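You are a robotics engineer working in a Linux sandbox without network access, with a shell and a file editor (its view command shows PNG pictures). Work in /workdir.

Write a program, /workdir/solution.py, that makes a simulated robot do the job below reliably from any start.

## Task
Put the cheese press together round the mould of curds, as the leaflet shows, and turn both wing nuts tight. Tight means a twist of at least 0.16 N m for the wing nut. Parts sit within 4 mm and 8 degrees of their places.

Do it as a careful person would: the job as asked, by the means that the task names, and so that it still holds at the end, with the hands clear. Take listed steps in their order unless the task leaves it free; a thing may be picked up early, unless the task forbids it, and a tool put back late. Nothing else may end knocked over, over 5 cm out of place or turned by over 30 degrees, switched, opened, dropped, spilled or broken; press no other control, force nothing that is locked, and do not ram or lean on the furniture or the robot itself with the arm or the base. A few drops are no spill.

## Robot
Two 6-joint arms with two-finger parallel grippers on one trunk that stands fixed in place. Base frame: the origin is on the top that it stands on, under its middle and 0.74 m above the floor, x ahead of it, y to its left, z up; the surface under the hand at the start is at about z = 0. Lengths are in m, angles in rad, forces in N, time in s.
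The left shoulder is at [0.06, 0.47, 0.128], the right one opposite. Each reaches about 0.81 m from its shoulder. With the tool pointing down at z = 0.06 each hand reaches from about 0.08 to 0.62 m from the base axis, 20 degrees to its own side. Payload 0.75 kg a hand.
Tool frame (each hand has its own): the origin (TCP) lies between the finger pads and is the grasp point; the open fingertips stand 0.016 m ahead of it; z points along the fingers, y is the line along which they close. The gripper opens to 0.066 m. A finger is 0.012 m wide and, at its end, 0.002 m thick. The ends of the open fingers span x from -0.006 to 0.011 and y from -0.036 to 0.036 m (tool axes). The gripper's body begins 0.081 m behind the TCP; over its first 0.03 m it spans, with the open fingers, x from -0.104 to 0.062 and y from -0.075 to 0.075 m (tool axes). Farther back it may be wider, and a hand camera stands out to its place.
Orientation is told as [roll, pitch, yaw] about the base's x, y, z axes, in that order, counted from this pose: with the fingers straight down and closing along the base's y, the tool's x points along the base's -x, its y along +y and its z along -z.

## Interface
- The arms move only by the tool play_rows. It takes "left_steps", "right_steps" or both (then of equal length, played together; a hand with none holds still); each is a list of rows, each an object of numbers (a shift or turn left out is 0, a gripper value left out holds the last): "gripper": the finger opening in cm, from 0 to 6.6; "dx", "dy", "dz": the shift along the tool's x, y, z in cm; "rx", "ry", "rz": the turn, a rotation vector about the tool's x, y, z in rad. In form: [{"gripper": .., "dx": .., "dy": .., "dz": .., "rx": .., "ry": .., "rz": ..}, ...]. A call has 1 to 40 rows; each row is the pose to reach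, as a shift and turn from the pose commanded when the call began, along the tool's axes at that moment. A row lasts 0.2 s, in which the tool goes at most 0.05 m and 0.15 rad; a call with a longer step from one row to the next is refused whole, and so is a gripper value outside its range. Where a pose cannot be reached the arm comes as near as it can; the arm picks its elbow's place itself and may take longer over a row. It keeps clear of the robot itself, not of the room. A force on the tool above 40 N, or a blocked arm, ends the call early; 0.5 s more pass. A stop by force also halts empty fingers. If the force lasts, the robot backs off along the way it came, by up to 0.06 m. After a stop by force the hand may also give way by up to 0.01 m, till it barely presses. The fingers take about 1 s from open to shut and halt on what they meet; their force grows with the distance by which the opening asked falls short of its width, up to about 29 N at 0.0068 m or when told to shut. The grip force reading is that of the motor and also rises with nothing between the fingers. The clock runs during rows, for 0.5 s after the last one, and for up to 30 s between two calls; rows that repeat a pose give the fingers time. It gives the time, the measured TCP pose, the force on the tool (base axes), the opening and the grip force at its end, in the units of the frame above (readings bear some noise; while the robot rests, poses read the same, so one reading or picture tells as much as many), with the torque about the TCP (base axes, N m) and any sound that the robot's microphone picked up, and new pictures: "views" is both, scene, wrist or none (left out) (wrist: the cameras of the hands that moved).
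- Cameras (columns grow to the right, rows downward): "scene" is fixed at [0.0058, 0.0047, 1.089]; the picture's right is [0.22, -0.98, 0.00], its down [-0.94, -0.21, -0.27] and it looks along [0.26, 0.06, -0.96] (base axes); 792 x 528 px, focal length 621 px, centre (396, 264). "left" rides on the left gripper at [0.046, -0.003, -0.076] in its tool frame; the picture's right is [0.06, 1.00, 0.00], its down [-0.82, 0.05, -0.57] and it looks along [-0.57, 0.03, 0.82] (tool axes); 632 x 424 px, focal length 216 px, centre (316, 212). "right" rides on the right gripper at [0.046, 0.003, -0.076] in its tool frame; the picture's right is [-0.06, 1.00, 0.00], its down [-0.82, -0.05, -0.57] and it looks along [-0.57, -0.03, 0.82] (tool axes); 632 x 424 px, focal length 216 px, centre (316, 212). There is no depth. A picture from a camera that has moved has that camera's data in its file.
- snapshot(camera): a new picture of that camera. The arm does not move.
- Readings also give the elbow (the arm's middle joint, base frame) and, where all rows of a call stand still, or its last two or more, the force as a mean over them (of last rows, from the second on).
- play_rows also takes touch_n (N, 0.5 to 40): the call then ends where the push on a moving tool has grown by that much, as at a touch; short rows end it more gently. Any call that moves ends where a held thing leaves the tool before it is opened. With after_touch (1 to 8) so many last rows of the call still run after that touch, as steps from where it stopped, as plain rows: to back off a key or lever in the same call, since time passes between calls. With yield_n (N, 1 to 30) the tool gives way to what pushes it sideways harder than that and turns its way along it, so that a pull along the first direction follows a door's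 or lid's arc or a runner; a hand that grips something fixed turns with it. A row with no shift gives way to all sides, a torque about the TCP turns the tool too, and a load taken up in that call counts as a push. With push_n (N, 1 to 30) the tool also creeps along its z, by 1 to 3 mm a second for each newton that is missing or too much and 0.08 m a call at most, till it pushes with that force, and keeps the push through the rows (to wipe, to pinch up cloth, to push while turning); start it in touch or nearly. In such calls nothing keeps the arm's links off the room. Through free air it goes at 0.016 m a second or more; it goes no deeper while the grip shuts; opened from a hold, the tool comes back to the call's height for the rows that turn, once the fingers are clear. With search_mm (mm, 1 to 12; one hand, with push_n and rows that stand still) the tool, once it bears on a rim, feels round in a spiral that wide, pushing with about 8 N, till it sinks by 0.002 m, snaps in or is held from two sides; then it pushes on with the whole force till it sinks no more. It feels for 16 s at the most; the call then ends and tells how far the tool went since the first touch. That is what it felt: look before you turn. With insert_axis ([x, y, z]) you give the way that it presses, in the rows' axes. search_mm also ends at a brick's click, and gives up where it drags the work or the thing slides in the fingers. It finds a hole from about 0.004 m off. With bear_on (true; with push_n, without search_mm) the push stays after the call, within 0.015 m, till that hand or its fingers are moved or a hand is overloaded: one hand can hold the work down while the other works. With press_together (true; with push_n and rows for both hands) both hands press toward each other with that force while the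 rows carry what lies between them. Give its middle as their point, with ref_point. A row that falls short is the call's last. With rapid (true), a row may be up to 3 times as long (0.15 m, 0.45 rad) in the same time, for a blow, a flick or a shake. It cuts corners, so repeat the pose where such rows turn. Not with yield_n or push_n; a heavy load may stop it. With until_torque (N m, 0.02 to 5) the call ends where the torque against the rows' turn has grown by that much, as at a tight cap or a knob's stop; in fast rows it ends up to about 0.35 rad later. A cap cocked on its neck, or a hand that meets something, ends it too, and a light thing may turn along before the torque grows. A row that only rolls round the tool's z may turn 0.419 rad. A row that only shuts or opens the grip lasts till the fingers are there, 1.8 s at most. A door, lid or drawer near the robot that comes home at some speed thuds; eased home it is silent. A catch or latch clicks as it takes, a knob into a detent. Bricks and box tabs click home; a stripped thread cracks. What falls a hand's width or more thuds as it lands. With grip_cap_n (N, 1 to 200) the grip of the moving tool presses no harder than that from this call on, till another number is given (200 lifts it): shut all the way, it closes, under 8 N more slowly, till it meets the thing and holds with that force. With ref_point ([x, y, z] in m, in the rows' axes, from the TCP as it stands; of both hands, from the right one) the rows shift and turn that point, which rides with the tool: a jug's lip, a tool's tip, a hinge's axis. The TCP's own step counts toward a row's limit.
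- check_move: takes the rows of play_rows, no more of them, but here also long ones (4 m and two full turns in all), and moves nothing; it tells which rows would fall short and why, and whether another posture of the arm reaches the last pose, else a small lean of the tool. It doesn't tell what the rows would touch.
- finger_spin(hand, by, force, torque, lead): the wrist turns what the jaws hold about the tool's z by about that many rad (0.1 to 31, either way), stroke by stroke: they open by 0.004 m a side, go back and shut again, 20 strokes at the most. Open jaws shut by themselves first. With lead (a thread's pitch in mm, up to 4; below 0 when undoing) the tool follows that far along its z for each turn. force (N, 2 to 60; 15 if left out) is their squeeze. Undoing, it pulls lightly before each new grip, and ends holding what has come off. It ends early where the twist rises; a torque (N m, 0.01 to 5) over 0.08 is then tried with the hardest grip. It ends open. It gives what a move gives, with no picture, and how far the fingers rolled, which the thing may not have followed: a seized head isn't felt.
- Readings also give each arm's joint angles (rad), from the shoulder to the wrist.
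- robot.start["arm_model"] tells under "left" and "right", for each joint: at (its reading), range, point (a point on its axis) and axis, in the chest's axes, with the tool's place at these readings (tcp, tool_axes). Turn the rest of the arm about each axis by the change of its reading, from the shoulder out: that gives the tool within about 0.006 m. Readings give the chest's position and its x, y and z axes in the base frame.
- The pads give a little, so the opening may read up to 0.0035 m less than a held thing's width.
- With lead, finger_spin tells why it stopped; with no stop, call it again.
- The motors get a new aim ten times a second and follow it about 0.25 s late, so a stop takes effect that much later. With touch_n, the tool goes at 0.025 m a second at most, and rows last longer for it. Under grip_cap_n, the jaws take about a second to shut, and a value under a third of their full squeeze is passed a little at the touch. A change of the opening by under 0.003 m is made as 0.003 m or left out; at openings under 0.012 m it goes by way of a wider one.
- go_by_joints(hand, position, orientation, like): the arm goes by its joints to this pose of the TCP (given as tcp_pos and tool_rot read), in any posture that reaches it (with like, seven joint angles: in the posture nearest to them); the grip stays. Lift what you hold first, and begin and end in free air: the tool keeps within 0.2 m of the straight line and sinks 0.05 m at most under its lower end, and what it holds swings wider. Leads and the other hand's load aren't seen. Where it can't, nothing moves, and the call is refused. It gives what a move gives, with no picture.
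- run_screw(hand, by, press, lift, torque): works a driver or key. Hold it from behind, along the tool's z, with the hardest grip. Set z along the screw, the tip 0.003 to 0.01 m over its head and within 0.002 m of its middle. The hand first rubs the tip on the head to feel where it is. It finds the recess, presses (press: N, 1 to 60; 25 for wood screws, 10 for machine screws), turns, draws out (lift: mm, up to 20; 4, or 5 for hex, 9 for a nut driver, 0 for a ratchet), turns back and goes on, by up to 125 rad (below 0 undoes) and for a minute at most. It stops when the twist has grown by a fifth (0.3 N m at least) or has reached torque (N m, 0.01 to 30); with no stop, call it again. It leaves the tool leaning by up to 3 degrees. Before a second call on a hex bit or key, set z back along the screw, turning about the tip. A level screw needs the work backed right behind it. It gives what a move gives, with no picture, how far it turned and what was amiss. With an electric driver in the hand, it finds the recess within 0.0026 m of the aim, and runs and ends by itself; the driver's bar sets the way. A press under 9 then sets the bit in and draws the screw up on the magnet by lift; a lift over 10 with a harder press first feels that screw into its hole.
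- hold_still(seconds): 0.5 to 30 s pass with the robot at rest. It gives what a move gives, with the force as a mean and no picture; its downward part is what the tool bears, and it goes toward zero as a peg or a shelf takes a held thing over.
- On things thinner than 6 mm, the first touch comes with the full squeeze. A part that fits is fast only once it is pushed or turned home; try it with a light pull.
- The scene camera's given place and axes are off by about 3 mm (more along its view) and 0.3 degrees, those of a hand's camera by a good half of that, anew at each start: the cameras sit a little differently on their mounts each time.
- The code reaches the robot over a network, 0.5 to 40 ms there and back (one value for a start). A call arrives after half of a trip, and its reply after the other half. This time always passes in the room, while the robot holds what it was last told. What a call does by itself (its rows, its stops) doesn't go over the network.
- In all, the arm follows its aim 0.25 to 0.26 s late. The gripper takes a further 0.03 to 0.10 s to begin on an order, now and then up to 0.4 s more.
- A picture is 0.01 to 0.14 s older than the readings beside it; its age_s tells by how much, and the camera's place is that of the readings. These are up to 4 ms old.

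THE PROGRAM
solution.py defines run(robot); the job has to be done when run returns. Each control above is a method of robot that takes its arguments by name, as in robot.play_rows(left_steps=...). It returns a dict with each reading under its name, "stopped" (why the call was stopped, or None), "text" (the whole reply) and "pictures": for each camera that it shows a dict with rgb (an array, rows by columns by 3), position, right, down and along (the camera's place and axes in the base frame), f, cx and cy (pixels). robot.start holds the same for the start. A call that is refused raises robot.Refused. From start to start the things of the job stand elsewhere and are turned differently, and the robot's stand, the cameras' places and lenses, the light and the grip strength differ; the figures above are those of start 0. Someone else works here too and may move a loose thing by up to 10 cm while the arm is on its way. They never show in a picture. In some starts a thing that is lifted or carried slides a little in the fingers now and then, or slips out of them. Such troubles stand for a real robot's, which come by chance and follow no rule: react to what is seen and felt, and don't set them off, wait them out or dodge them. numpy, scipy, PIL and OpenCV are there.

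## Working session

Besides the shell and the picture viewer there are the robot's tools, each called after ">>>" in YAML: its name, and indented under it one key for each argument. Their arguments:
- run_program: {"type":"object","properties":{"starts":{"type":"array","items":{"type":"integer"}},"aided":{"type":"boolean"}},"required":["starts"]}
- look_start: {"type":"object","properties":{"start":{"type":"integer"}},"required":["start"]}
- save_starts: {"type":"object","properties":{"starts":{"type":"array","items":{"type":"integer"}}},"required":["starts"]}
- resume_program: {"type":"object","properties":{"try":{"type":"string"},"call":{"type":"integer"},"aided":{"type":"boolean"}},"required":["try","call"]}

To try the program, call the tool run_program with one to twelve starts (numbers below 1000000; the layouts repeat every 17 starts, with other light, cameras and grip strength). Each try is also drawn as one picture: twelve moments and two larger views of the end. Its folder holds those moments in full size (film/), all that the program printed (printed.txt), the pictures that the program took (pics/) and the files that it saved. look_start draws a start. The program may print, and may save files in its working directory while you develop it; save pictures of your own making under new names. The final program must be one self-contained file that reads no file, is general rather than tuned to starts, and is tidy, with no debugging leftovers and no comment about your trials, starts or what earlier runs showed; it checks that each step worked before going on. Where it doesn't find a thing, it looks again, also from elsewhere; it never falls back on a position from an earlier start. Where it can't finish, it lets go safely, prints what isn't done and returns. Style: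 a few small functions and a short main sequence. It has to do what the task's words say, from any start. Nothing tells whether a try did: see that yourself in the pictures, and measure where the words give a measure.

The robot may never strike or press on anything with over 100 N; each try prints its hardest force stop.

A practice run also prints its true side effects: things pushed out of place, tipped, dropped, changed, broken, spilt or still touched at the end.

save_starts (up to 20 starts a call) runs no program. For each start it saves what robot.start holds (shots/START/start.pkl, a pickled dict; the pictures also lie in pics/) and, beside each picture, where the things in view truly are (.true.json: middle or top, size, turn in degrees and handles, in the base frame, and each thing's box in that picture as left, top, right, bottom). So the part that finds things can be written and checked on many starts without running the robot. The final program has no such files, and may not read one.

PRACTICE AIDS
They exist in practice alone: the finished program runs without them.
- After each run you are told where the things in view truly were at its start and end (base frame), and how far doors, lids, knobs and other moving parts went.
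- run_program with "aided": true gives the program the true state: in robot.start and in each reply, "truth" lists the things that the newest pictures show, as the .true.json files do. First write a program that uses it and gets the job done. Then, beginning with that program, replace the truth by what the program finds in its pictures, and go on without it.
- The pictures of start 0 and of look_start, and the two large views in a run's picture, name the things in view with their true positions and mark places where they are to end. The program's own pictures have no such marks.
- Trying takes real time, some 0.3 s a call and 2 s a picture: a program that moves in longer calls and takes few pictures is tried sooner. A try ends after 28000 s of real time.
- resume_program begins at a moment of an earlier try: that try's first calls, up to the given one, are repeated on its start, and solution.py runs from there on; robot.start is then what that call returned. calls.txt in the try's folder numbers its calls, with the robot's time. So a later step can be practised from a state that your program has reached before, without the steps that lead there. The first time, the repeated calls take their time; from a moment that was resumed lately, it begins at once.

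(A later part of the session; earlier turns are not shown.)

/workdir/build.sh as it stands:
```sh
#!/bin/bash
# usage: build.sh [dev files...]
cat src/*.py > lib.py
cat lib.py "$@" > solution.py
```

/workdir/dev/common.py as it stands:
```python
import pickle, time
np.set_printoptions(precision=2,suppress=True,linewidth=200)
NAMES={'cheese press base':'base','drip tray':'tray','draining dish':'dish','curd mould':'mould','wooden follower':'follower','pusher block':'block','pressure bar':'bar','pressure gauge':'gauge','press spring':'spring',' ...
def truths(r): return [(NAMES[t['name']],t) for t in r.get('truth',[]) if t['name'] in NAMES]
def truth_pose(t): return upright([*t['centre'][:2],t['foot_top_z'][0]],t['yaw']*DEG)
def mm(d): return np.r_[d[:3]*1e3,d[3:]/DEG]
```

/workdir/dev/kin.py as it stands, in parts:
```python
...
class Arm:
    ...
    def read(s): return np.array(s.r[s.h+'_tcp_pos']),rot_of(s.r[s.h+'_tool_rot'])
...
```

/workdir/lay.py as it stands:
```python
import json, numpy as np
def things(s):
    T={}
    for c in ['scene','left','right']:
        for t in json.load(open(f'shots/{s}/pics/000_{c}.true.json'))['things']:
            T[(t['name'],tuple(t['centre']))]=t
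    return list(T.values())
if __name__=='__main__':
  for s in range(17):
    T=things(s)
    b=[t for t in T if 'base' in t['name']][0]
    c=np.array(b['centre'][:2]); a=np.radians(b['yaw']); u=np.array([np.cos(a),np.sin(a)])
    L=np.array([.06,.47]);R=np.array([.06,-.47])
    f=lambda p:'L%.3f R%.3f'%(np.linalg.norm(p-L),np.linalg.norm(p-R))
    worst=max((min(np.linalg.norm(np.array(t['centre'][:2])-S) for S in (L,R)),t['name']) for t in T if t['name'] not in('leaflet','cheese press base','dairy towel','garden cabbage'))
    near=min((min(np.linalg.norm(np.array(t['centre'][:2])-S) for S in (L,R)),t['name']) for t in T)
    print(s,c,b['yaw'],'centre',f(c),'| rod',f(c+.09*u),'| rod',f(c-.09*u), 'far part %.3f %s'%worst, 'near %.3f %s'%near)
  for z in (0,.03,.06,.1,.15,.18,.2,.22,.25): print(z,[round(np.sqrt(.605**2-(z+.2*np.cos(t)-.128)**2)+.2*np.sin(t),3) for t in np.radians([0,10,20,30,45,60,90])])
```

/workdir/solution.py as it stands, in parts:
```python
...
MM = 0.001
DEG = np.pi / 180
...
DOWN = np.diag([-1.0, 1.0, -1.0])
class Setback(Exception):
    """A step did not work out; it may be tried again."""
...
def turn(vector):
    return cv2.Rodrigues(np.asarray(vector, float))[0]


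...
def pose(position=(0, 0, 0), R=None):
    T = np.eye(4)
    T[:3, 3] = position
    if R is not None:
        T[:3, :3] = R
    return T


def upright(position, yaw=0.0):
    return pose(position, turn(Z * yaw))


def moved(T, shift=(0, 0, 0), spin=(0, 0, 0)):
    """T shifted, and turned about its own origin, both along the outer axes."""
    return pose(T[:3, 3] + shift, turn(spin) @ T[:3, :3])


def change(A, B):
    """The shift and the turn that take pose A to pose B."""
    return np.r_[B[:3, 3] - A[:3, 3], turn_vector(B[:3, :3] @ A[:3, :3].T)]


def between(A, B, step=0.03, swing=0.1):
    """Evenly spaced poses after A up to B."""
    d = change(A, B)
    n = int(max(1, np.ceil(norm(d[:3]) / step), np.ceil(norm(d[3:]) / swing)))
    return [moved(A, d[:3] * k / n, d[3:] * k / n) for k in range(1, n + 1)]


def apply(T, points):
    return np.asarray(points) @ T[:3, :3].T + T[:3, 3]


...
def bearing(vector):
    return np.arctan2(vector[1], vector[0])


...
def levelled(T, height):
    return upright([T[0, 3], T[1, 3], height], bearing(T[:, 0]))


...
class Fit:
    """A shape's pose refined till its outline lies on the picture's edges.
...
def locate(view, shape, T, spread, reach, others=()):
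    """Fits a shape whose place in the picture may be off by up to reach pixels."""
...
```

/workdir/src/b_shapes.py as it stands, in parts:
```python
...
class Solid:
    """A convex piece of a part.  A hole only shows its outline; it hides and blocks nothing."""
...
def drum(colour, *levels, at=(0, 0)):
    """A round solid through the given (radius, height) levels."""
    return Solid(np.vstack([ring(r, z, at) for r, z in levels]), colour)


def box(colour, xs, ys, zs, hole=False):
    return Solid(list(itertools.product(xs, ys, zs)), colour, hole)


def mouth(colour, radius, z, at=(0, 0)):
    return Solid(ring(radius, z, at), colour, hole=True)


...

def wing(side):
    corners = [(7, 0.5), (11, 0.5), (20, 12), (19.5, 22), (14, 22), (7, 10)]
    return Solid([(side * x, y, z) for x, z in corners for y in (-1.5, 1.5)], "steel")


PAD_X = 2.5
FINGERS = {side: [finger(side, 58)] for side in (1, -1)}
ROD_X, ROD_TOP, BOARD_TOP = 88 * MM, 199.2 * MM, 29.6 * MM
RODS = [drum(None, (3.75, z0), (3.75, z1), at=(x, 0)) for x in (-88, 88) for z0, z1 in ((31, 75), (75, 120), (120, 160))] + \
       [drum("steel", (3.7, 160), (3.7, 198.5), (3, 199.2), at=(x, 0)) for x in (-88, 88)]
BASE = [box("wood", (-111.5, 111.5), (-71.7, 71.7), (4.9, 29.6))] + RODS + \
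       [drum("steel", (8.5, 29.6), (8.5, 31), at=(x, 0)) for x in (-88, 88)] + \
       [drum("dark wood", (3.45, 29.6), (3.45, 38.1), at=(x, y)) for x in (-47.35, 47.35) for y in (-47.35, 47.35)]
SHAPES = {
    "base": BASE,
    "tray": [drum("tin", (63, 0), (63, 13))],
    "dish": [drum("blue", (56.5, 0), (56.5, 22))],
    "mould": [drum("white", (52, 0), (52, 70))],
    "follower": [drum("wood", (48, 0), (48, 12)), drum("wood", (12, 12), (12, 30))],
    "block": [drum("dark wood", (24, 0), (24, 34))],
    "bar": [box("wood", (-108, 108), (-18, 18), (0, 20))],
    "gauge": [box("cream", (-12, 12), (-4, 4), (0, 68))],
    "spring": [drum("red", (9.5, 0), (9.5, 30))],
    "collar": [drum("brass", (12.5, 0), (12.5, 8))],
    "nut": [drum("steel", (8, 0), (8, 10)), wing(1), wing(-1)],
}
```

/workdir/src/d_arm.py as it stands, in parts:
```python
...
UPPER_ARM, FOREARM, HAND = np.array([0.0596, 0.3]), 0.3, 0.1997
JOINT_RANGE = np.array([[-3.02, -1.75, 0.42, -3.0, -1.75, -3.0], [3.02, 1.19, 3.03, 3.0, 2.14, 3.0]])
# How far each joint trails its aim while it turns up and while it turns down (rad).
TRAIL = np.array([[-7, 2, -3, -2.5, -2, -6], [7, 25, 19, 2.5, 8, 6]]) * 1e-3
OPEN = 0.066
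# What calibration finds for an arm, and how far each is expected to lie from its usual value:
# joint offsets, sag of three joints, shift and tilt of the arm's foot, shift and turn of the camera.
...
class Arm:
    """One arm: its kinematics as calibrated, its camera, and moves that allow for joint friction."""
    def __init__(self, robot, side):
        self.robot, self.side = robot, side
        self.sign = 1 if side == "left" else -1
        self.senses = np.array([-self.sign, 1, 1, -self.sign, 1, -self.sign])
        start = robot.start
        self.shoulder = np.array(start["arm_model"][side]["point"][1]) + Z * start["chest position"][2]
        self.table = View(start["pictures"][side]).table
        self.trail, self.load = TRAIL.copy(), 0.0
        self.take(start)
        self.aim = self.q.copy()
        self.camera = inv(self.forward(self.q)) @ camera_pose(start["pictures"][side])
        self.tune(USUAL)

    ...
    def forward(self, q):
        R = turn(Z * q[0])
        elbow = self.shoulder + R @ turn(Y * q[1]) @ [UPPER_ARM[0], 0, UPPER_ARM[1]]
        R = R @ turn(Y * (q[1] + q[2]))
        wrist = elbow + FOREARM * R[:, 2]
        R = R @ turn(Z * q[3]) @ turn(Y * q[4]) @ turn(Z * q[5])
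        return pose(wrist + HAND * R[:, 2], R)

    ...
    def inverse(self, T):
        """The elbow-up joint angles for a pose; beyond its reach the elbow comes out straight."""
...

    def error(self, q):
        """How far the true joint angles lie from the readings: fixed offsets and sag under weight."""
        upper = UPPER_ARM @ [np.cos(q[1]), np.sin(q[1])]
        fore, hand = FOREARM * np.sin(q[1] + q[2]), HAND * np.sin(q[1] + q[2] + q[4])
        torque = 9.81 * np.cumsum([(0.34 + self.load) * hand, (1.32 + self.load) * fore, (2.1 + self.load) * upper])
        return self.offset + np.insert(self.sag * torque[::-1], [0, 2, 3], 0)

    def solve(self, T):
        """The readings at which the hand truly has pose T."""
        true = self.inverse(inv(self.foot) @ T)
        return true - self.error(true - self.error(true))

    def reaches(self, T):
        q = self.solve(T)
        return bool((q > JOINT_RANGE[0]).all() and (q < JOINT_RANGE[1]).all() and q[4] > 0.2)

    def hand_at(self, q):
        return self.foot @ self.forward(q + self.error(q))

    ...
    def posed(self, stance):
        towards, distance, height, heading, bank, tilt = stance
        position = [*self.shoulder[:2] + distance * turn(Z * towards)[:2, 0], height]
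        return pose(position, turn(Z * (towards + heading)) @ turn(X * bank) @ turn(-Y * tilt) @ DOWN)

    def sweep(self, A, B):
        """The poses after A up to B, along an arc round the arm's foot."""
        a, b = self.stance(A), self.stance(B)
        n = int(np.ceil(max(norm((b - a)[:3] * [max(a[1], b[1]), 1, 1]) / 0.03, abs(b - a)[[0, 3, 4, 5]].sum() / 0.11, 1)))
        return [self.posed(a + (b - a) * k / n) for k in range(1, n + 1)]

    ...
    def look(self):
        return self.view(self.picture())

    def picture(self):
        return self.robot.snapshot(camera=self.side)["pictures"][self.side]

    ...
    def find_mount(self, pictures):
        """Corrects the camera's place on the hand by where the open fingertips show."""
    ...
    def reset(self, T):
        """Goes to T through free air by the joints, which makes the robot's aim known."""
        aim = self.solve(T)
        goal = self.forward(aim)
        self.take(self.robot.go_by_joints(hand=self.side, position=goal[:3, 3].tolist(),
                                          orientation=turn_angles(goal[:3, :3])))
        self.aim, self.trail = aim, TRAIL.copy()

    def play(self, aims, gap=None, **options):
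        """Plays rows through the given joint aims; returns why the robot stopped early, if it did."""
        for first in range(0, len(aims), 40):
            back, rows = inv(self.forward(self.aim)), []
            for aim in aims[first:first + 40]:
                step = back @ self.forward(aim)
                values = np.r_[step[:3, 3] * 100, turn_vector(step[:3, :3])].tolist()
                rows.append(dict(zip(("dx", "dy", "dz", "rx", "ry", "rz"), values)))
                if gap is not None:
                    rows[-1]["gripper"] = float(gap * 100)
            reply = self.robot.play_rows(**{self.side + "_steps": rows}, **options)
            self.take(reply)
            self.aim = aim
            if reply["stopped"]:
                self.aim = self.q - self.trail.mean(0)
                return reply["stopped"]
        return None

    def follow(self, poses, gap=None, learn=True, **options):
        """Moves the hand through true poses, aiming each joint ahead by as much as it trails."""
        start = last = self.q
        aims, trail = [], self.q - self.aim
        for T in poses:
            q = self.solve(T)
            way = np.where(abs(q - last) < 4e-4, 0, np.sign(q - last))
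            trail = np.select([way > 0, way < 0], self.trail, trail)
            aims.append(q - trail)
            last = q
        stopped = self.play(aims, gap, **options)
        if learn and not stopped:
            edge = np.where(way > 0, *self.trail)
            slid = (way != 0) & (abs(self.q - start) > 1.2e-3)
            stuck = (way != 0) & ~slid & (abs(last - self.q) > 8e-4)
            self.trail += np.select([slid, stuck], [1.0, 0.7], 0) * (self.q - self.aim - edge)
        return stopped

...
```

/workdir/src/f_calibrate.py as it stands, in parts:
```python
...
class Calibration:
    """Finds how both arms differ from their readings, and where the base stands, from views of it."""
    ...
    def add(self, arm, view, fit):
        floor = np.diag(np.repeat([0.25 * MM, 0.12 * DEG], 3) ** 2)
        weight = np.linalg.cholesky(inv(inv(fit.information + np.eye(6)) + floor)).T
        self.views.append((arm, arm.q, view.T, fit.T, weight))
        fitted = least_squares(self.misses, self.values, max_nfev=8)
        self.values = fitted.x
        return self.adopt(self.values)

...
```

```bash
cd /workdir && python - <<'E'
s=open('src/b_shapes.py').read()
i=s.index('def wing(side)')
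s=s[:i]+'''def wing(side):
    corners = [(7, 2.4), (11.6, 2.4), (20.1, 14), (18.5, 22), (12.6, 22), (7, 11)]
    return Solid([(side * x, y, z) for x, z in corners for y in (-1.5, 1.5)], "steel")


def skin(shape, spacing):
    """Points spread over a shape's surface."""
    points = []
    for solid in shape:
        for a, b, c in [] if solid.hole else solid.corners[ConvexHull(solid.corners).simplices]:
            steps = np.linspace(0, 1, int(2 * max(norm(a - b), norm(b - c), norm(c - a)) / spacing) + 2)
            points += [a + u * (b - a) + v * (c - a) for u in steps for v in steps if u + v < 1.001]
    points = np.array(points)
    points = points[np.argsort(-norm(points - points.mean(0), axis=1))]
    return points[np.unique(np.round(points / spacing), axis=0, return_index=True)[1]]


PAD_X = 2.5
FINGERS = {side: [finger(side, 58)] for side in (1, -1)}
FINGER_SKIN = skin([finger(1, 58), box(None, (-24, 28), (0, 42), (-80, -52))], 0.008)
HAND_SKIN = skin([box(None, (-38, 36), (-77, 77), (-105, -75)), box(None, (-38, 30), (-46, 46), (-225, -105)),
                  box(None, (-108, -38), (-26, 26), (-138, -93)), box(None, (30, 62), (-13, 13), (-102, -72))], 0.013)

ROD_X, ROD_TOP = 88 * MM, 199.2 * MM
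ROD = [drum(None, (3.75, z0), (3.75, z1)) for z0, z1 in ((31, 75), (75, 120), (120, 160))] + \\
      [drum("steel", (3.7, 160), (3.7, 198.5), (3, 199.2)), drum("steel", (8.5, 29.6), (8.5, 31))]
BASE = [box("wood", (-111.5, 111.5), (-71.7, 71.7), (4.9, 29.6))] + \\
       [Solid(solid.corners / MM + X * x, solid.colour) for solid in ROD for x in (-88, 88)] + \\
       [drum("dark wood", (3.45, 29.6), (3.45, 38.1), at=(x, y)) for x in (-47.35, 47.35) for y in (-47.35, 47.35)]
SHAPES = {
    "base": BASE,
    "tray": [drum("tin", (61.5, 0), (63, 13)), mouth("tin", 59.8, 13)],
    "dish": [drum("blue", (56, 0), (56.2, 22)), mouth("blue", 52.2, 22)],
    "mould": [drum("white", (51.6, 0), (51.6, 70)), mouth("white", 48.8, 70)],
    "follower": [drum("wood", (47.5, 0), (47.5, 11.5)), drum("wood", (12.9, 11.5), (12.9, 29)), mouth(None, 12.9, 29)],
    "block": [drum("dark wood", (24, 0), (24, 32.5))],
    "bar": [box("wood", (-108, 108), (-18, 18), (0, 20)), box("wood", (-12.7, 12.7), (-4.7, 4.7), (20,), hole=True),
            mouth("wood", 4.7, 20, (88, 0)), mouth("wood", 4.7, 20, (-88, 0))],
    "gauge": [box("cream", (-12, 12), (-4.1, 4.1), (0, 68))],
    "spring": [drum("red", (9.45, 0), (9.45, 30)), mouth("red", 4.85, 30)],
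    "collar": [drum("brass", (12.25, 0), (12.25, 7.8)), mouth("brass", 4.65, 7.3)],
    "nut": [drum("steel", (7.5, 0), (7.5, 10.8)), wing(1), wing(-1)],
}
HOLDER = [box("dark wood", (-23, 23), (-92, 18), (-2, 12))]
ARM_FOOT = [drum(None, (r, 0), (r, z)) for r, z in ((112, 30), (85, 90), (68, 200))]
CAMERA_POST = [drum(None, (52, 0), (52, 60)), box(None, (-150, 25), (-25, 25), (0, 900))]

'''
open('src/b_shapes.py','w').write(s)

s=open('src/d_arm.py').read()
s=s.replace('''JOINT_RANGE = np.array([[-3.02, -1.75, 0.42, -3.0, -1.75, -3.0], [3.02, 1.19, 3.03, 3.0, 2.14, 3.0]])
# How far each joint trails its aim while it turns up and while it turns down (rad).
TRAIL = np.array([[-7, 2, -3, -2.5, -2, -6], [7, 25, 19, 2.5, 8, 6]]) * 1e-3
''','''JOINT_RANGE = np.array([[-3.0, -1.75, 0.5, -2.6, 0.2, -3.0], [3.0, 1.19, 3.0, 2.6, 2.12, 3.0]])
''')
s=s.replace("self.trail, self.load = TRAIL.copy(), 0.0","self.held, self.grasp = None, None")
s=s.replace('''        self.camera = inv(''','''        self.aim = self.q.copy()
        self.camera = inv(''').replace('''        self.aim = self.q.copy()
        self.aim = self.q.copy()
''','''        self.aim = self.q.copy()
''')
i=s.index('    def error(self, q)'); j=s.index('    def solve(self, T)')
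s=s[:i]+'''    def weights(self, q):
        """The torque that weight puts on the shoulder, the elbow and the wrist."""
        upper = UPPER_ARM @ [np.cos(q[1]), np.sin(q[1])]
        fore, hand = FOREARM * np.sin(q[1] + q[2]), HAND * np.sin(q[1] + q[2] + q[4])
        return 9.81 * np.cumsum([0.34 * hand, 1.32 * fore, 2.1 * upper])[::-1]

    def error(self, q):
        """How far the true joint angles lie from the readings: fixed offsets and sag under weight."""
        return self.offset + np.insert(self.sag * self.weights(q), [0, 2, 3], 0)

    def trail(self, q):
        """How far each joint comes to rest from its aim on average, and how far friction adds to that."""
        shoulder, elbow, wrist = self.weights(q)
        return (np.array([0, 2.5 * shoulder, 2.7 * elbow, 0, 4 * wrist, 0]) * 1e-3,
                np.array([4, 2 + 1.8 * abs(shoulder), 3 + 2.6 * abs(elbow), 2.5, 2.5, 4]) * 1e-3)

'''+s[j:]
i=s.index('    def reaches(self, T)'); j=s.index('    def hand_at')
s=s[:i]+'''    def strain(self, T):
        """How awkward a pose is for this arm: small where it is easy, infinite where it is out of reach."""
        q = self.solve(T)
        room = np.minimum(q - JOINT_RANGE[0], JOINT_RANGE[1] - q)
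        return np.inf if room.min() < 0 else float((0.12 / (room + 0.1)).sum() + 0.03 * q[5] ** 2)

    def reaches(self, T):
        return self.strain(T) < np.inf

    def body(self, T, gap):
        """Points on the forearm, the hand and what it holds."""
        finger = FINGER_SKIN + Y * gap / 2
        points = [HAND_SKIN, finger, finger * [1, -1, 1]]
        if self.held:
            points.append(apply(self.grasp, self.held.skin))
        q, wrist = self.inverse(T), T[:3, 3] - HAND * T[:3, 2]
        back = turn(Z * q[0]) @ turn(Y * (q[1] + q[2])) @ -Z
        return np.vstack([apply(T, np.vstack(points)), wrist - 0.045 * Z + np.outer(np.arange(0, FOREARM, 0.02), back)])

'''+s[j:]
s=s.replace('''        self.aim, self.trail = aim, TRAIL.copy()
''','''        self.aim = aim
''')
s=s.replace("self.aim = self.q - self.trail.mean(0)","self.aim = self.q - self.trail(self.q)[0]")
i=s.index('    def follow(self')
s=s[:i]+'''    def follow(self, poses, gap=None):
        """Moves the hand through true poses, aiming each joint ahead by as much as it trails."""
        last, aims = self.q, []
        sag, friction = self.trail(last)
        lag = np.clip((self.aim + sag - last) / friction, -1, 1)
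        for T in poses:
            q = self.solve(T)
            sag, friction = self.trail(q)
            lag = np.clip(lag + (q - last) / 0.003, -1, 1)
            aims.append(q - sag + lag * friction)
            last = q
        return self.play(aims, gap)

    def go(self, T, step=0.02):
        return self.follow(between(self.hand, T, step))

    def nudge(self, *shifts, spin=(0, 0, 0)):
        """Moves the aim through these shifts from where it is, whatever the hand has made of it."""
        T = self.forward(self.aim)
        return self.play([self.inverse(moved(T, shift, spin)) for shift in shifts])

    def miss(self, T, point):
        """How far a point that rides with the hand lies from where it would be at T, and the turn left."""
        return apply(T, point) - apply(self.hand, point), change(self.hand, T)[3:]

    def correct(self, T, point, gain=(0.8, 0.8, 0.8), extra=(0, 0, 0)):
        shift, spin = self.miss(T, point)
        spin = spin * (0.7 if norm(spin) > 0.5 * DEG else 0)
        return self.nudge(shift * gain + extra - np.cross(spin, self.hand[:3, :3] @ point), spin=spin)

    def settle(self, T, within, point=(0, 0, 0), tries=8):
        """Corrects the aim till a point of the hand lies that near to its place at T (twice that in height)."""
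        for _ in range(tries):
            shift, spin = self.miss(T, point)
            if norm(shift * [1, 1, 0.5]) < within and norm(spin) < 0.5 * DEG + 8 * within:
                return
            self.correct(T, point)

    def set_gap(self, gap):
        self.play([self.aim], gap)
        self.play([self.aim] * 2)


'''
open('src/d_arm.py','w').write(s)
E
cat > src/e_room.py <<'E'
# ---------------------------------------------------------------- the table and what stands on it

class Part:
    """One part of the press.  Once it is fitted, seat is its pose on the base."""

    def __init__(self, kind, T):
        self.kind, self.T, self.seat = kind, T, None
        self.shape = SHAPES[kind]
        self.skin = skin(self.shape, 0.012)


def outlines(shape, T):
    """Each solid as an upright prism with a rounded rectangle under it: place, turn, half sides, radius, top."""
    for solid in shape:
        if not solid.hole:
            corners = apply(T, solid.corners).astype(np.float32)
            (x, y), (a, b), angle = cv2.minAreaRect(corners[:, :2].copy())
            centre, radius = cv2.minEnclosingCircle(corners[:, :2].copy())
            round_one = np.pi * radius ** 2 < a * b
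            yield (*((*centre, 0, 0, 0, radius) if round_one else (x, y, angle * DEG, a / 2, b / 2, 0)), corners[:, 2].max())


class Obstacles:
    """Things to keep clear of, the table among them."""

    def __init__(self, things, table=True):
        self.table = table
        self.prisms = np.array([prism for shape, T in things for prism in outlines(shape, T)], np.float32)

    def distance(self, points):
        low, high = points.min(0), points.max(0)
        x, y, _, a, b, radius, top = self.prisms.T
        span = np.hypot(a, b) + radius + 0.04
        near = (x + span > low[0]) & (x - span < high[0]) & (y + span > low[1]) & (y - span < high[1]) & (top + 0.04 > low[2])
        x, y, angle, a, b, radius, top = self.prisms[near].T
        px, py, pz = points.astype(np.float32).T[..., None]
        cos, sin = np.cos(angle), np.sin(angle)
        u, v = abs((px - x) * cos + (py - y) * sin) - a, abs((py - y) * cos - (px - x) * sin) - b
        aside = np.hypot(u.clip(0), v.clip(0)) - radius
        return min(np.maximum(aside, pz - top).min(initial=0.04), low[2] if self.table else 1)


class Room:
    """The arms, the parts and the fixed things, and ways for the arms between them."""

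    def __init__(self, robot):
        self.robot, self.arms = robot, [Arm(robot, side) for side in ("left", "right")]
        self.parts, self.base = [], None
        self.fixed = [(CAMERA_POST, np.eye(4))] + [(ARM_FOOT, pose([*arm.shoulder[:2], 0])) for arm in self.arms]
        self.random = np.random.default_rng(0)

    def things(self, *skip):
        """The parts as shapes and poses, a held one where it is now."""
        for arm in self.arms:
            if arm.held:
                arm.held.T = arm.hand @ arm.grasp
        return [(part.shape, part.T) for part in self.parts if part not in skip]

    def obstacles(self, *skip, table=True):
        return Obstacles(self.fixed + self.things(*skip), table)

    def fitted(self):
        return [part for part in self.parts if part.seat is not None]

    def move_base(self, T):
        for part in self.fitted():
            part.T = T @ part.seat

    def route(self, arm, A, B, gap, tries=150):
        """Poses from A to B that keep the arm and its load clear of everything, or None."""
        obstacles = self.obstacles(arm.held)
        ends = [(T, 0.7 * obstacles.distance(arm.body(T, gap)) - 2 * MM) for T in (A, B)]

        def clear(T):
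            needed = min(0.025, *(room + 0.2 * norm(T[:3, 3] - end[:3, 3]) for end, room in ends))
            return obstacles.distance(arm.body(T, gap)) >= needed

        for stops in itertools.islice(self.detours(arm, arm.stance(A), arm.stance(B)), tries):
            legs = [arm.sweep(P, Q) for P, Q in zip([A] + stops, stops + [B])]
            poses = [T for leg in legs for T in leg + leg[-1:]]
            if (all(map(arm.reaches, poses)) and abs(np.diff([arm.solve(T) for T in [A] + poses], axis=0)).max() < 0.4
                    and all(map(clear, poses[::3] + poses[1::3] + poses[2::3]))):
                return poses
        return None

    def detours(self, arm, a, b):
        """Stops to try on the way between two stances: none, then ever higher ones, then any."""
        def raised(stance, height, scatter):
            stance = stance + scatter * self.random.normal(size=6) * [0.2, 0.07, 0, 0.7, 0, 0 if arm.held else 0.3]
            stance[1:3] = max(stance[1], 0.2), max(stance[2], height)
            while stance[1] > 0.3 and not arm.reaches(arm.posed(stance)):
                stance[1] -= 0.02
            return arm.posed(stance)

        yield []
        for height in np.arange(0.08, 0.36, 0.04):
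            yield [raised(a, height, 0), raised(b, height, 0)]
        while True:
            height = self.random.uniform(0.1, 0.34)
            yield [raised(stance, height, self.random.integers(2)) for stance in (a, a, b, b)][self.random.integers(2):]

    def travel(self, arm, T, gap=None):
        poses = self.route(arm, arm.hand, T, max(arm.gap, gap or 0), 400)
        if poses is None:
            raise Setback("there is no clear way for the %s arm" % arm.side)
        stopped = arm.follow(poses, gap)
        if stopped:
            raise Setback("the %s arm was stopped: %s" % (arm.side, stopped))

    def park(self, arm):
        if norm(arm.hand[:3, 3] - arm.posed(PARKED)[:3, 3]) > 0.03:
            self.travel(arm, arm.posed(PARKED), OPEN)


E
sed -i 's/^OPEN = 0.066$/OPEN = 0.066\nPARKED = (0, 0.22, 0.28, 0, 0, 0)/' src/d_arm.py
cat >> src/f_calibrate.py <<'E'
def base_views(room, arm):
    """Endless, widely differing hand poses from which the arm's camera sees the whole base."""
    obstacles, middle = room.obstacles(), room.base.T[:3, 3]
    for n in itertools.count():
        for _ in range(3000):
            stance = arm.stance(pose(middle + room.random.uniform([-0.22, -0.05, 0.2], [0.1, 0.27, 0.3]) * [1, arm.sign, 1]))
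            stance[3:] = (0, 1.3, 0, -1.3)[n % 4] + room.random.uniform(-0.6, 0.6), *room.random.uniform([-0.3, -0.1], [0.3, 0.8])
            T = arm.posed(stance)
            x, y, depth = apply(inv(T @ arm.mount), middle + 0.05 * Z)
            if (abs(x) < 0.5 * depth and -0.65 * depth < y < -0.15 * depth and arm.strain(T) < 1.6
                    and obstacles.distance(arm.body(T, OPEN)) >= 0.039):
                yield T
                break


def calibrate(room):
    """Learns both arms' errors by looking at the base from all round."""
    calibration = Calibration(room.arms, room.base.T)
    for arm in room.arms:
        good = 0
        for T in itertools.islice(base_views(room, arm), 24):
            room.travel(arm, T)
            view, spread, others = arm.look(), [0.02] * 3 + [0.1] * 3, room.things(room.base)
            fit = locate(view, BASE, room.base.T, spread, 40 if good < 3 else 12, others)
            fit = Fit(view, BASE, fit.T, spread, others)
            if fit.support > 0.62 and fit.count > 120:
                room.move_base(calibration.add(arm, view, fit))
                good += 1
            if good == 10:
                break
        if good < 5:
            raise Setback("the %s arm could not be calibrated" % arm.side)
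        room.park(arm)


E
cat > src/h_handle.py <<'E'
# ---------------------------------------------------------------- picking up and putting down

# How each part is gripped: the jaws' direction on it (degrees), how far from its axis, how low the
# fingertips go, how much of the fingers bears on it, its width there and the opening beforehand (mm).
GRIPS = {
    "tray": [(0, side * 61.2, 4, 9, 3, 24) for side in (1, -1)],
    "dish": [(0, side * 54.3, 12.5, 9.5, 3.5, 24) for side in (1, -1)],
    "mould": [(0, side * 50.2, 56, 14, 3, 24) for side in (1, -1)],
    "follower": [(0, 0, 14, 15, 26, 50)],
    "block": [(0, 0, 14, 19, 48, 66)],
    "bar": [(0, 0, 4, 16, 36, 60)],
    "gauge": [(0, 0, 52, 16, 8, 30), (90, 0, 52, 16, 24, 44)],
    "spring": [(0, 0, 14, 16, 19, 40)],
    "collar": [(0, 0, 1, 7, 25, 44)],
}
TILTS = np.array([0, 12, 22, 32, 42, 55, -15, -30]) * DEG
HOVER = 0.035


class Grip:
    """A way to hold a part: the hand's pose on it, the part's width there and the opening beforehand."""

    def __init__(self, tilt, direction, radius, low, depth, width, opening):
        height = low + depth / 2 * np.cos(tilt) + 4.9 * abs(np.sin(tilt))
        on_part = upright([0, 0, 0], direction * DEG) @ pose(np.array([0, radius, height]) * MM, turn(-Y * tilt) @ DOWN)
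        self.T = on_part @ pose(np.array([-PAD_X, 0, depth / 2 - 16]) * MM)
        self.cost, self.width, self.opening = 1.2 * tilt ** 2 + 0.5 * (tilt < 0), width * MM, opening * MM


def turns(kind):
    """The turns about its own axis that leave a part looking the same."""
    step = 180 if kind in ("bar", "gauge", "nut") else 15
    return [upright([0, 0, 0], angle * DEG) for angle in range(0, 360, step)]


def best_hold(arm, obstacles, kind, T, grip, rise):
    """The cost and the hand pose of the best way to hold a part at pose T and to lift it by rise."""
    hands = [T @ twist @ grip.T for twist in turns(kind)]
    options = sorted(((max(arm.strain(hand), arm.strain(moved(hand, Z * rise))), n) for n, hand in enumerate(hands)))
    best = (np.inf, None)
    for strain, n in options:
        if strain >= best[0]:
            break
        bodies = [arm.body(moved(hands[n], Z * rise * share), grip.opening) for share in (0, 0.5, 1)]
        room = min(*map(obstacles.distance, bodies), bodies[0][:len(HAND_SKIN), 2].min())
        if room > 0.003 and strain + 0.008 / room < best[0]:
            best = (strain + 0.008 / room, hands[n])
    return best


def plans(room, part, goal, rise):
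    """Ways to carry a part to its goal, the best first: cost, arm, grip, hand poses at both ends."""
    flat = [p for p in room.fitted() if p.kind in ("tray", "dish") and part.kind == "dish"]
    obstacles, found = room.obstacles(part, *flat, table=False), []
    if part.kind == "tray":
        pass
    for arm, tilt, numbers in itertools.product(room.arms, TILTS, GRIPS[part.kind]):
        grip = Grip(tilt, *numbers)
        picking, start = best_hold(arm, obstacles, part.kind, part.T, grip, HOVER)
        if picking < np.inf:
            putting, end = best_hold(arm, obstacles, part.kind, goal, grip, rise)
            if putting < np.inf:
                found.append((picking + 1.5 * putting + grip.cost, arm, grip, start, end))
    return sorted(found, key=lambda plan: plan[0])


STANDING = np.array([4 * MM, 4 * MM, 1 * MM, 0.25 * DEG, 0.25 * DEG, 5 * DEG])
IN_HAND = np.array([2 * MM] * 3 + [3 * DEG] * 3)


def pick(room, arm, part, grip, hand):
    """Takes a part off the table with the given grip, from about this hand pose."""
    on_part = inv(part.T) @ hand
    room.travel(arm, moved(hand, Z * HOVER), grip.opening)
    view = arm.look()
    fit = locate(view, part.shape, part.T, STANDING, 20, room.things(part))
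    note("pick", arm, view, part, fit)
    if fit.support < 0.5:
        raise Setback("the %s is not where it was" % part.kind)
    seen = fit.T if len(turns(part.kind)) == 2 else moved(part.T, fit.T[:3, 3] - part.T[:3, 3])
    part.T = levelled(seen, seen[2, 3])
    hand = part.T @ on_part
    arm.go(moved(hand, Z * 0.012))
    arm.settle(moved(hand, Z * 0.010), 1.5 * MM)
    sink(arm, hand, (0, 0, 0), 3 * MM)
    arm.settle(hand, 0.8 * MM, tries=3)
    say("at grasp", mm(change(arm.hand, hand)))
    arm.set_gap(0.0)
    say("gap", arm.gap, grip.width)
    arm.held, arm.grasp = part, inv(arm.hand) @ part.T
    arm.grasp[1, 3] = inv(on_part)[1, 3]
    arm.go(moved(arm.hand, Z * HOVER), 0.01)
    say("lifted, gap", arm.gap, "force", arm.force)


def sink(arm, T, point, step, give=4 * MM):
    """Lowers a point of the hand to its place at T, keeping it in line; tells how far above it stopped."""
    lag = 0.0
    while lag < give:
        left = -arm.miss(T, point)[0][2]
        if left < 0.4 * MM:
            break
        down = min(step, left + 0.2 * MM)
        if arm.correct(T, point, (0.7, 0.7, 0), -Z * down):
            raise Setback("the %s arm was stopped on its way down" % arm.side)
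        lag = max(0.0, lag + down - left - arm.miss(T, point)[0][2])
        say("   sink", arm.miss(T, point)[0] * 1e3, "lag %.1f" % (lag * 1e3), arm.force, level=2)
    return -arm.miss(T, point)[0][2]


def see_held(room, arm, view):
    part = arm.held
    others = room.things(part)
    fit = locate(view, part.shape, part.T, IN_HAND, 12, others)
    note("held", arm, view, part, fit)
    if fit.support > 0.45:
        seen = fit.T
        if len(turns(part.kind)) > 2:
            seen = moved(part.T, seen[:3, 3] - part.T[:3, 3], np.cross(part.T[:3, 2], seen[:3, 2]))
        arm.grasp = inv(arm.hand) @ seen


def see_base(room, arm, view):
    """Updates where the base stands, as this arm sees it now."""
    base = room.base
    fit = locate(view, BASE, base.T, [4 * MM, 4 * MM, 1.5 * MM, 0.3 * DEG, 0.3 * DEG, 2 * DEG], 8, room.things(base))
    note("base", arm, view, base, fit)
    if fit.support > 0.4:
        room.move_base(fit.T)


def insert(room, arm, hand, seat, entry):
    """Lowers the held part onto its seat; entry is the height at which it begins to be guided."""
    part = arm.held
    seat = seat @ inv(room.base.T @ seat) @ hand @ arm.grasp
    seat = upright(seat[:3, 3] * 0 + wanted[0][:3, 3], bearing(seat[:, 0]) if len(turns(part.kind)) > 2 else
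                   np.round(bearing(seat[:, 0]) / np.pi) * np.pi)
    over = moved(seat, Z * (entry - seat[2, 3]))
    room.travel(arm, room.base.T @ moved(over, Z * 0.03) @ inv(arm.grasp))
    for height in (0.03, 0.012):
        arm.go(room.base.T @ moved(over, Z * height) @ inv(arm.grasp))
        view = arm.look()
        see_held(room, arm, view)
        see_base(room, arm, view)
    point = arm.grasp[:3, 3]
    T = room.base.T @ over @ inv(arm.grasp)
    arm.go(moved(T, Z * 0.006))
    arm.settle(moved(T, Z * 0.004), 0.8 * MM, point)
    left = sink(arm, moved(T, -Z * 0.004), point, 1.5 * MM)
    say("entry: %.1f mm short" % (left * 1e3))
    for radius in (1.5 * MM, 2.5 * MM, 3.5 * MM, 4.5 * MM):
        if left < 1.5 * MM:
            break
        arm.nudge(*[radius * turn(Z * a)[:, 0] for a in np.linspace(0, 2 * np.pi, 13)], (0, 0, 0))
        left = -arm.miss(moved(T, -Z * 0.004), point)[0][2]
        say("  circle", radius, arm.miss(moved(T, -Z * 0.004), point)[0] * 1e3)
    for _ in range(40):
        before = arm.hand[2, 3]
        arm.nudge(-Z * 0.002, -Z * 0.004)
        say("   down", apply(inv(room.base.T) @ arm.hand, point) * 1e3, arm.force, level=2)
        if before - arm.hand[2, 3] < 1 * MM:
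            break
    say("seated at", apply(inv(room.base.T) @ arm.hand, point) * 1e3, "expected", seat[2, 3] * 1e3)
    room.things()
    rest = inv(room.base.T) @ part.T
    part.seat = levelled(rest, rest[2, 3])
    arm.nudge(Z * 0.004)
    arm.set_gap(min(OPEN, arm.gap + 0.014))
    arm.held = None
    arm.go(moved(arm.hand, Z * 0.04), 0.01)
    view = arm.look()
    see_base(room, arm, view)
    fit = Fit(view, part.shape, part.T, [2 * MM] * 3 + [1 * DEG] * 3, room.things(part))
    note("after", arm, view, part, fit)
    say("rests at", mm(change(np.eye(4), inv(room.base.T) @ fit.T)))


E
cat >> dev/common.py <<'E'
LOG=[]; VERB=1; LAST={}
def say(*a,level=1):
    if level<=VERB: print(*a)
    else: LAST.setdefault('more',[]).append(' '.join(map(str,a)))
    LAST.setdefault('all',[]).append(' '.join(map(str,a)))
def note(tag,arm,view,part,fit):
    say('[%d] %s %s: moved'%(len(LOG),tag,part.kind),mm(change(part.T,fit.T)),'sup %.2f n %d'%(fit.support,fit.count))
    LOG.append(dict(tag=tag,kind=part.kind,image=view.image.astype(np.uint8),camera=view.T,f=view.f,centre=view.centre,table=view.table,guess=part.T.copy(),T=fit.T,side=arm.side if arm else '',hand=arm.hand if arm else None,gap=arm.gap if arm else 0,others=[(p.kind,p.T.copy()) for p in LAST['room'].parts if p is not part]))
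def dump():
    pickle.dump(LOG,open('log.pkl','wb')); open('all.txt','w').write('\n'.join(LAST.get('all',[])))
class Counter:
    def __init__(s,robot): s.r=robot; s.n=0; s.start=robot.start; s.Refused=robot.Refused; s.last=None
    def __getattr__(s,k):
        if k.startswith('__'): raise AttributeError(k)
        f=getattr(s.r,k)
        def call(**kw):
            s.n+=1; s.last=f(**kw); return s.last
        return call
def checkpoint(room,tag):
    rb=room.robot; room.robot=None
    for a in room.arms: a.robot=None
    pickle.dump(dict(arms=[{k:v for k,v in vars(a).items() if k!='held'} for a in room.arms],held=[room.parts.index(a.held) if a.held else None for a in room.arms],parts=[(p.kind,p.T,p.seat) for p in room.parts],fixed=[([(s.corners,s.colour,s.hole) for s in sh],T) for sh,T in room.fixed]),open('state_%d.pkl'%rb.n,'wb'))
    room.robot=rb
    for a in room.arms: a.robot=rb
    say('== checkpoint',tag,'call',rb.n)
def restore(robot,data):
    room=Room.__new__(Room); room.robot=robot; room.random=np.random.default_rng(0)
    room.parts=[Part(k,T) for k,T,s in data['parts']]
    for p,(k,T,s) in zip(room.parts,data['parts']): p.seat=s
    room.base=room.parts[0]; room.fixed=[([Solid(c/MM,col,h) for c,col,h in sh],T) for sh,T in data['fixed']]; room.arms=[]
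    for d,h in zip(data['arms'],data['held']):
        a=Arm.__new__(Arm); vars(a).update(d); a.robot=robot; a.held=None if h is None else room.parts[h]; room.arms.append(a)
    LAST['room']=room; return room
def aided_room(robot):
    room=LAST['room']=Room(robot)
    for a in room.arms:
        a.reset(a.posed(PARKED)); a.find_mount([robot.start['pictures'][a.side],a.picture()])
    sc=robot.snapshot(camera='scene')
    for n,t in truths(sc):
        T=truth_pose(t)
        if n=='nut': T=T@pose([0,0,.008],turn(X*np.pi/2))@pose([0,0,-.011])
        room.parts.append(Part(n,T))
        if n=='gauge': room.fixed.append((HOLDER,T))
    room.base=room.parts[0]; room.base.seat=np.eye(4)
    return room
E
cat > dev/e7.py <<'E'
wanted=[None]
STEPS=[('tray',29.6,38),('dish',32,43),('mould',36,54),('follower',89,106),('block',101,119),('bar',135,199.2),('gauge',140,155),('spring',155,199.2),('spring',155,199.2),('collar',185,199.2),('collar',185,199.2)]
def run(robot):
    robot=Counter(robot)
    try:
        room=aided_room(robot); calibrate(room); checkpoint(room,'calibrated')
        for n,(kind,z,entry) in enumerate(STEPS):
            x=0 if kind not in('spring','collar') else ROD_X*(1 if n%2 else -1)
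            seat=wanted[0]=pose([x,0,z*MM]); t=time.process_time()
            P=sorted([(*p,part) for part in room.parts if part.kind==kind and part.seat is None for p in plans(room,part,room.base.T@seat,(entry-z)*MM+.03)],key=lambda p:p[0])
            cost,arm,grip,start,end,part=P[0]
            say('##',kind,arm.side,'cost %.2f'%cost,'pick',np.degrees(arm.stance(start)[3:]),'put',np.degrees(arm.stance(end)[3:]),'cpu %.1f'%(time.process_time()-t))
            for a in room.arms:
                if a is not arm: room.park(a)
            pick(room,arm,part,grip,start); insert(room,arm,end,seat,entry*MM); checkpoint(room,kind)
    finally: dump()
E
sed -i 's/^    if part.kind == "tray":\n        pass//' src/h_handle.py
./build.sh dev/common.py dev/e7.py
cat > t1.py <<'E'
from solution import *
from lay import things
import sys
class Fake:
    def __init__(s,start): s.start=start
for s in map(int,sys.argv[1:]):
    room=Room(Fake(pickle.load(open(f'shots/{s}/start.pkl','rb'))))
    for t in things(s):
        if t['name'] in NAMES: room.parts.append(Part(NAMES[t['name']],truth_pose(t)))
    room.base=room.parts[0]; room.base.seat=np.eye(4); out=[]; t0=time.time()
    for n,(kind,z,entry) in enumerate(STEPS):
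        x=0 if kind not in('spring','collar') else ROD_X*(1 if n%2 else -1); seat=pose([x,0,z*MM])
        P=sorted([(*p,part) for part in room.parts if part.kind==kind and part.seat is None for p in plans(room,part,room.base.T@seat,(entry-z)*MM+.03)],key=lambda p:p[0])
        if P:
            cost,arm,grip,start,end,part=P[0]; r0=room.route(arm,arm.posed(PARKED),moved(start,Z*HOVER),grip.opening); arm.held,arm.grasp=part,inv(start)@part.T
            r=room.route(arm,moved(start,Z*HOVER),moved(end,Z*((entry-z)*MM+.03)),grip.width); arm.held=None
            out.append('%s:%s%.0f/%.1f%s'%(kind[:3],arm.side[0],arm.stance(end)[5]/DEG,cost,'' if r and r0 else ' NOROUTE'))
        else: out.append(kind[:3]+':NONE'); part=[p for p in room.parts if p.kind==kind and p.seat is None]; part=part[0] if part else None
        if part: part.seat=seat; room.move_base(room.base.T)
    print(s,' '.join(out),'%.0fs'%(time.time()-t0))
E
python -c "
from solution import *; print(len(HAND_SKIN),len(FINGER_SKIN))"; (python t1.py 13 0 1 2 3 4 5 6 & python t1.py 7 8 9 10 11 12 14 15 16; wait)
```

```text
589 272
13 tra:l0/4.5 dis:l0/2.3 mou:r12/2.2 fol:NONE blo:r12/3.2 bar:NONE gau:l12/2.1 spr:r12/2.7 spr:l12/2.8 col:r12/2.6 col:l0/2.6 8s
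0 tra:l0/4.6 NOROUTE dis:l0/2.5 mou:r32/2.6 fol:NONE blo:l22/3.5 NOROUTE bar:l12/5.3 gau:l22/2.4 spr:l42/3.6 spr:r32/3.1 col:l32/3.3 col:l22/3.1 13s
1 tra:l32/6.0 dis:r12/2.6 mou:r12/2.3 fol:NONE blo:r22/3.8 bar:r-30/5.2 NOROUTE gau:NONE spr:l42/3.5 spr:r22/2.7 col:l42/3.8 col:r22/2.9 7s
2 tra:l12/4.9 NOROUTE dis:r12/2.7 mou:r0/2.1 fol:NONE blo:r12/3.0 bar:r12/5.4 gau:l32/3.0 spr:r12/2.4 spr:l22/3.2 col:r0/2.5 col:l22/3.1 9s
3 tra:l0/4.5 dis:l0/2.5 mou:r22/2.3 fol:NONE blo:r22/3.6 bar:l12/5.3 gau:l22/2.2 spr:l12/2.6 spr:r42/3.7 col:l12/2.7 col:r32/3.4 7s
4 tra:l12/4.6 dis:l0/2.5 mou:r12/2.5 fol:NONE blo:r22/3.5 bar:NONE gau:l22/2.4 spr:r22/2.9 spr:l12/2.7 col:r22/2.8 col:r42/4.2 9s
5 tra:l0/4.5 NOROUTE dis:l0/2.5 mou:r12/2.2 fol:NONE blo:r12/3.0 bar:l12/4.0 gau:l22/2.2 spr:r12/2.6 spr:l12/2.6 col:r12/2.7 col:l12/2.5 10s
6 tra:l22/5.0 dis:l12/2.9 mou:r22/2.2 fol:NONE blo:r12/3.3 bar:r-30/5.5 gau:l42/3.2 spr:l55/4.5 spr:NONE col:r32/3.3 col:l32/3.0 6s
7 tra:l12/4.9 dis:l12/2.7 mou:r22/2.3 fol:NONE blo:r12/3.0 bar:r12/4.0 gau:l32/3.1 spr:r22/3.1 spr:l22/3.1 col:r0/2.7 col:l22/2.9 8s
8 tra:l12/4.8 dis:l12/2.6 mou:r0/2.1 fol:NONE blo:r0/3.2 bar:NONE gau:l32/2.9 spr:r12/2.6 spr:r42/3.7 col:l22/3.2 col:r22/3.3 11s
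9 tra:l22/5.2 dis:r12/2.5 mou:r12/2.3 fol:NONE blo:r12/3.3 bar:r-30/5.4 NOROUTE gau:l55/3.7 spr:r42/4.1 spr:l42/3.6 col:r42/3.8 col:l32/3.7 7s
10 tra:l0/4.6 NOROUTE dis:l0/2.5 mou:r22/2.5 fol:NONE blo:r32/3.6 bar:l-15/5.6 gau:l22/2.5 spr:l42/3.6 spr:r32/3.0 col:l32/3.2 col:r32/4.1 8s
11 tra:l22/5.0 NOROUTE dis:l0/3.2 mou:r12/2.4 fol:NONE blo:r22/3.6 bar:r-30/6.5 NOROUTE gau:l32/3.0 spr:l42/3.4 spr:r12/2.6 col:l32/3.4 col:r12/2.8 9s
12 tra:l0/4.6 dis:l0/2.4 mou:l22/2.4 fol:NONE blo:r42/4.1 bar:l12/4.7 gau:l22/2.5 spr:l12/2.7 spr:l42/3.7 col:l12/2.8 col:l42/3.6 7s
14 tra:l0/4.5 dis:l0/2.4 mou:r12/2.2 fol:NONE blo:r12/3.1 bar:r12/4.8 gau:l12/2.1 spr:r12/2.6 spr:l-15/4.4 col:r12/2.8 col:l0/2.6 12s
15 tra:l12/4.6 dis:l0/2.6 mou:r12/2.4 fol:NONE blo:r22/3.5 bar:r-30/5.5 gau:NONE spr:r12/2.8 spr:l12/2.7 col:r12/2.7 col:l22/2.9 7s
16 tra:l0/4.6 dis:l0/2.5 mou:r22/2.4 fol:NONE blo:r12/3.2 bar:l-30/8.0 gau:l22/2.4 spr:r22/2.7 spr:l12/3.4 NOROUTE col:r12/2.9 col:l12/2.9 12s
```

```bash
cd /workdir && python - <<'E'
s=open('src/h_handle.py').read()
i=s.index('# How each part is gripped'); j=s.index('TILTS =')
s=s[:i]+'''# How each part may be gripped: the jaws' direction on it (degrees), the place (x, y), how low the
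# fingertips go, how much of the fingers bears on it, its width there and the opening beforehand (mm).
GRIPS = {
    "tray": [(0, 0, side * 61.2, 4, 9, 3, 24) for side in (1, -1)],
    "dish": [(0, 0, side * 54.3, 12.5, 9.5, 3.5, 24) for side in (1, -1)],
    "mould": [(0, 0, side * 50.2, 56, 14, 3, 24) for side in (1, -1)],
    "follower": [(0, 0, 0, 14, 15, 26, 48)],
    "block": [(0, 0, 0, 15, 18, 48, 66)],
    "bar": [(0, x, 0, 5, 15, 36, 48) for x in (0, -25, 25)],
    "gauge": [(0, 0, 0, 52, 16, 8, 30), (90, 0, 0, 52, 16, 24, 44)],
    "spring": [(0, 0, 0, 14, 16, 19, 36)],
    "collar": [(0, 0, 0, 1, 7, 25, 42)],
}
'''+s[j:]
s=s.replace("def __init__(self, tilt, direction, radius, low, depth, width, opening):","def __init__(self, tilt, direction, x, y, low, depth, width, opening):")
s=s.replace("np.array([0, radius, height])","np.array([x, y, height])")
s=s.replace("self.cost, self.width, self.opening = 1.2 * tilt ** 2 + 0.5 * (tilt < 0), width * MM, opening * MM","self.cost = 1.2 * tilt ** 2 + 0.5 * (tilt < 0) + abs(x) / 40\n        self.width, self.opening = width * MM, opening * MM")
s=s.replace('''        room = min(*map(obstacles.distance, bodies), bodies[0][:len(HAND_SKIN), 2].min())
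        if room > 0.003 and strain + 0.008 / room < best[0]:
            best = (strain + 0.008 / room, hands[n])
''','''        bulk = [body[:len(HAND_SKIN)] for body in bodies]
        room = min(*map(obstacles.distance, bulk), bulk[0][:, 2].min())
        cost = strain + 0.01 / max(room, 1e-6)
        if room > 0.005 and cost < best[0] and min(map(obstacles.distance, bodies)) > 0.003:
            best = (cost, hands[n])
''')
s=s.replace('''    flat = [p for p in room.fitted() if p.kind in ("tray", "dish") and part.kind == "dish"]
    obstacles, found = room.obstacles(part, *flat, table=False), []
    if part.kind == "tray":
        pass
''','''    nest = [p for p in room.parts if (part.kind, p.kind) in (("dish", "tray"), ("follower", "mould"))]
    obstacles, found = room.obstacles(part, *nest, table=False), []
''')
open('src/h_handle.py','w').write(s)
E
./build.sh dev/common.py dev/e7.py; python t1.py 13
```

```text
13 tra:l0/2.0 NOROUTE dis:l0/2.1 mou:r12/2.4 fol:r12/2.6 blo:r12/2.7 bar:NONE gau:l12/2.2 spr:r12/2.3 spr:l22/2.2 col:r12/2.1 col:l0/2.1 8s
```

>>> run_program:
  starts: [13]
  aided: true

```text
start 13: the program crashed; ended at 149 s after 61 calls; force stops 0; side effects: cp tray is still touched; picture: runs/009_start13/film.png
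truly, at the start (base frame, m): cheese press base middle [0.232, 0.035, 0.1], turned -92.0 degrees; drip tray middle [0.34, 0.264, 0.007], turned -81.0 degrees; draining dish middle [0.325, 0.507, 0.011], turned -119.0 degrees; curd mould middle [0.219, -0.18, 0.035], turned -62.0 degrees; wooden follower middle [0.405, -0.248, 0.015], turned -94.0 degrees; pusher block middle [-0.025, -0.196, 0.017], turned -179.0 degrees; pressure bar middle [0.116, 0.055, 0.01], turned -91.0 degrees; pressure gauge middle [0.305, 0.375, 0.036], turned -90.0 degrees; press spring middle [0.35, 0.065, 0.015], turned 24.0 degrees; brass collar middle [0.073, 0.232, 0.004], turned 52.0 degrees; press spring middle [0.176, -0.297, 0.015], turned 87.0 degrees; brass collar middle [0.373, -0.383, 0.004], turned 128.0 degrees; wing nut middle [0.117, 0.324, 0.008], turned -165.0 degrees; wing nut middle [0.253, -0.334, 0.008], turned 48.0 degrees; dairy towel middle [0.58, -0.37, 0.008], turned -82.0 degrees; garden cabbage middle [0.57, -0.83, 0.068], turned -90.0 degrees
truly, at the end (base frame, m): cheese press base middle [0.232, 0.035, 0.1], turned -92.0 degrees; drip tray middle [0.341, 0.262, 0.041], turned -79.0 degrees; draining dish middle [0.325, 0.507, 0.011], turned -119.0 degrees; curd mould middle [0.219, -0.18, 0.035], turned -62.0 degrees; wooden follower middle [0.405, -0.248, 0.015], turned -94.0 degrees; pusher block middle [-0.025, -0.196, 0.017], turned -179.0 degrees; pressure bar middle [0.116, 0.055, 0.01], turned -91.0 degrees; pressure gauge middle [0.305, 0.375, 0.036], turned -90.0 degrees; press spring middle [0.35, 0.065, 0.015], turned 24.0 degrees; brass collar middle [0.073, 0.232, 0.004], turned 52.0 degrees; press spring middle [0.176, -0.297, 0.015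], turned 87.0 degrees; brass collar middle [0.373, -0.383, 0.004], turned 128.0 degrees; wing nut middle [0.117, 0.324, 0.008], turned -165.0 degrees; wing nut middle [0.253, -0.334, 0.008], turned 48.0 degrees; leaflet middle [0.566, 0.048, 0.133], turned -84.0 degrees; dairy towel middle [0.58, -0.37, 0.008], turned -82.0 degrees
== checkpoint calibrated call 50
## tray left cost 2.01 pick [38.05  0.    0.  ] put [-32.16   0.     0.  ] cpu 0.7
[0] pick tray: moved [-1.08  2.1   0.42 -0.24  0.08  0.17] sup 0.91 n 251
at grasp [0.26 0.11 0.37 0.   0.28 0.26]
gap 0.0029 0.003
lifted, gap 0.0024 force [ 0.4  0.5 -7. ]
Traceback (most recent call last):
  File "solution.py", line 1041, in run
    pick(room,arm,part,grip,start); insert(room,arm,end,seat,entry*MM); checkpoint(room,kind)
                                    ~~~~~~^^^^^^^^^^^^^^^^^^^^^^^^^^^^
  File "solution.py", line 937, in insert
    room.travel(arm, room.base.T @ moved(over, Z * 0.03) @ inv(arm.grasp))
    ~~~~~~~~~~~^^^^^^^^^^^^^^^^^^^^^^^^^^^^^^^^^^^^^^^^^^^^^^^^^^^^^^^^^^^
  File "solution.py", line 721, in travel
    raise Setback("there is no clear way for the %s arm" % arm.side)
<run_path>.Setback: there is no clear way for the left arm
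```

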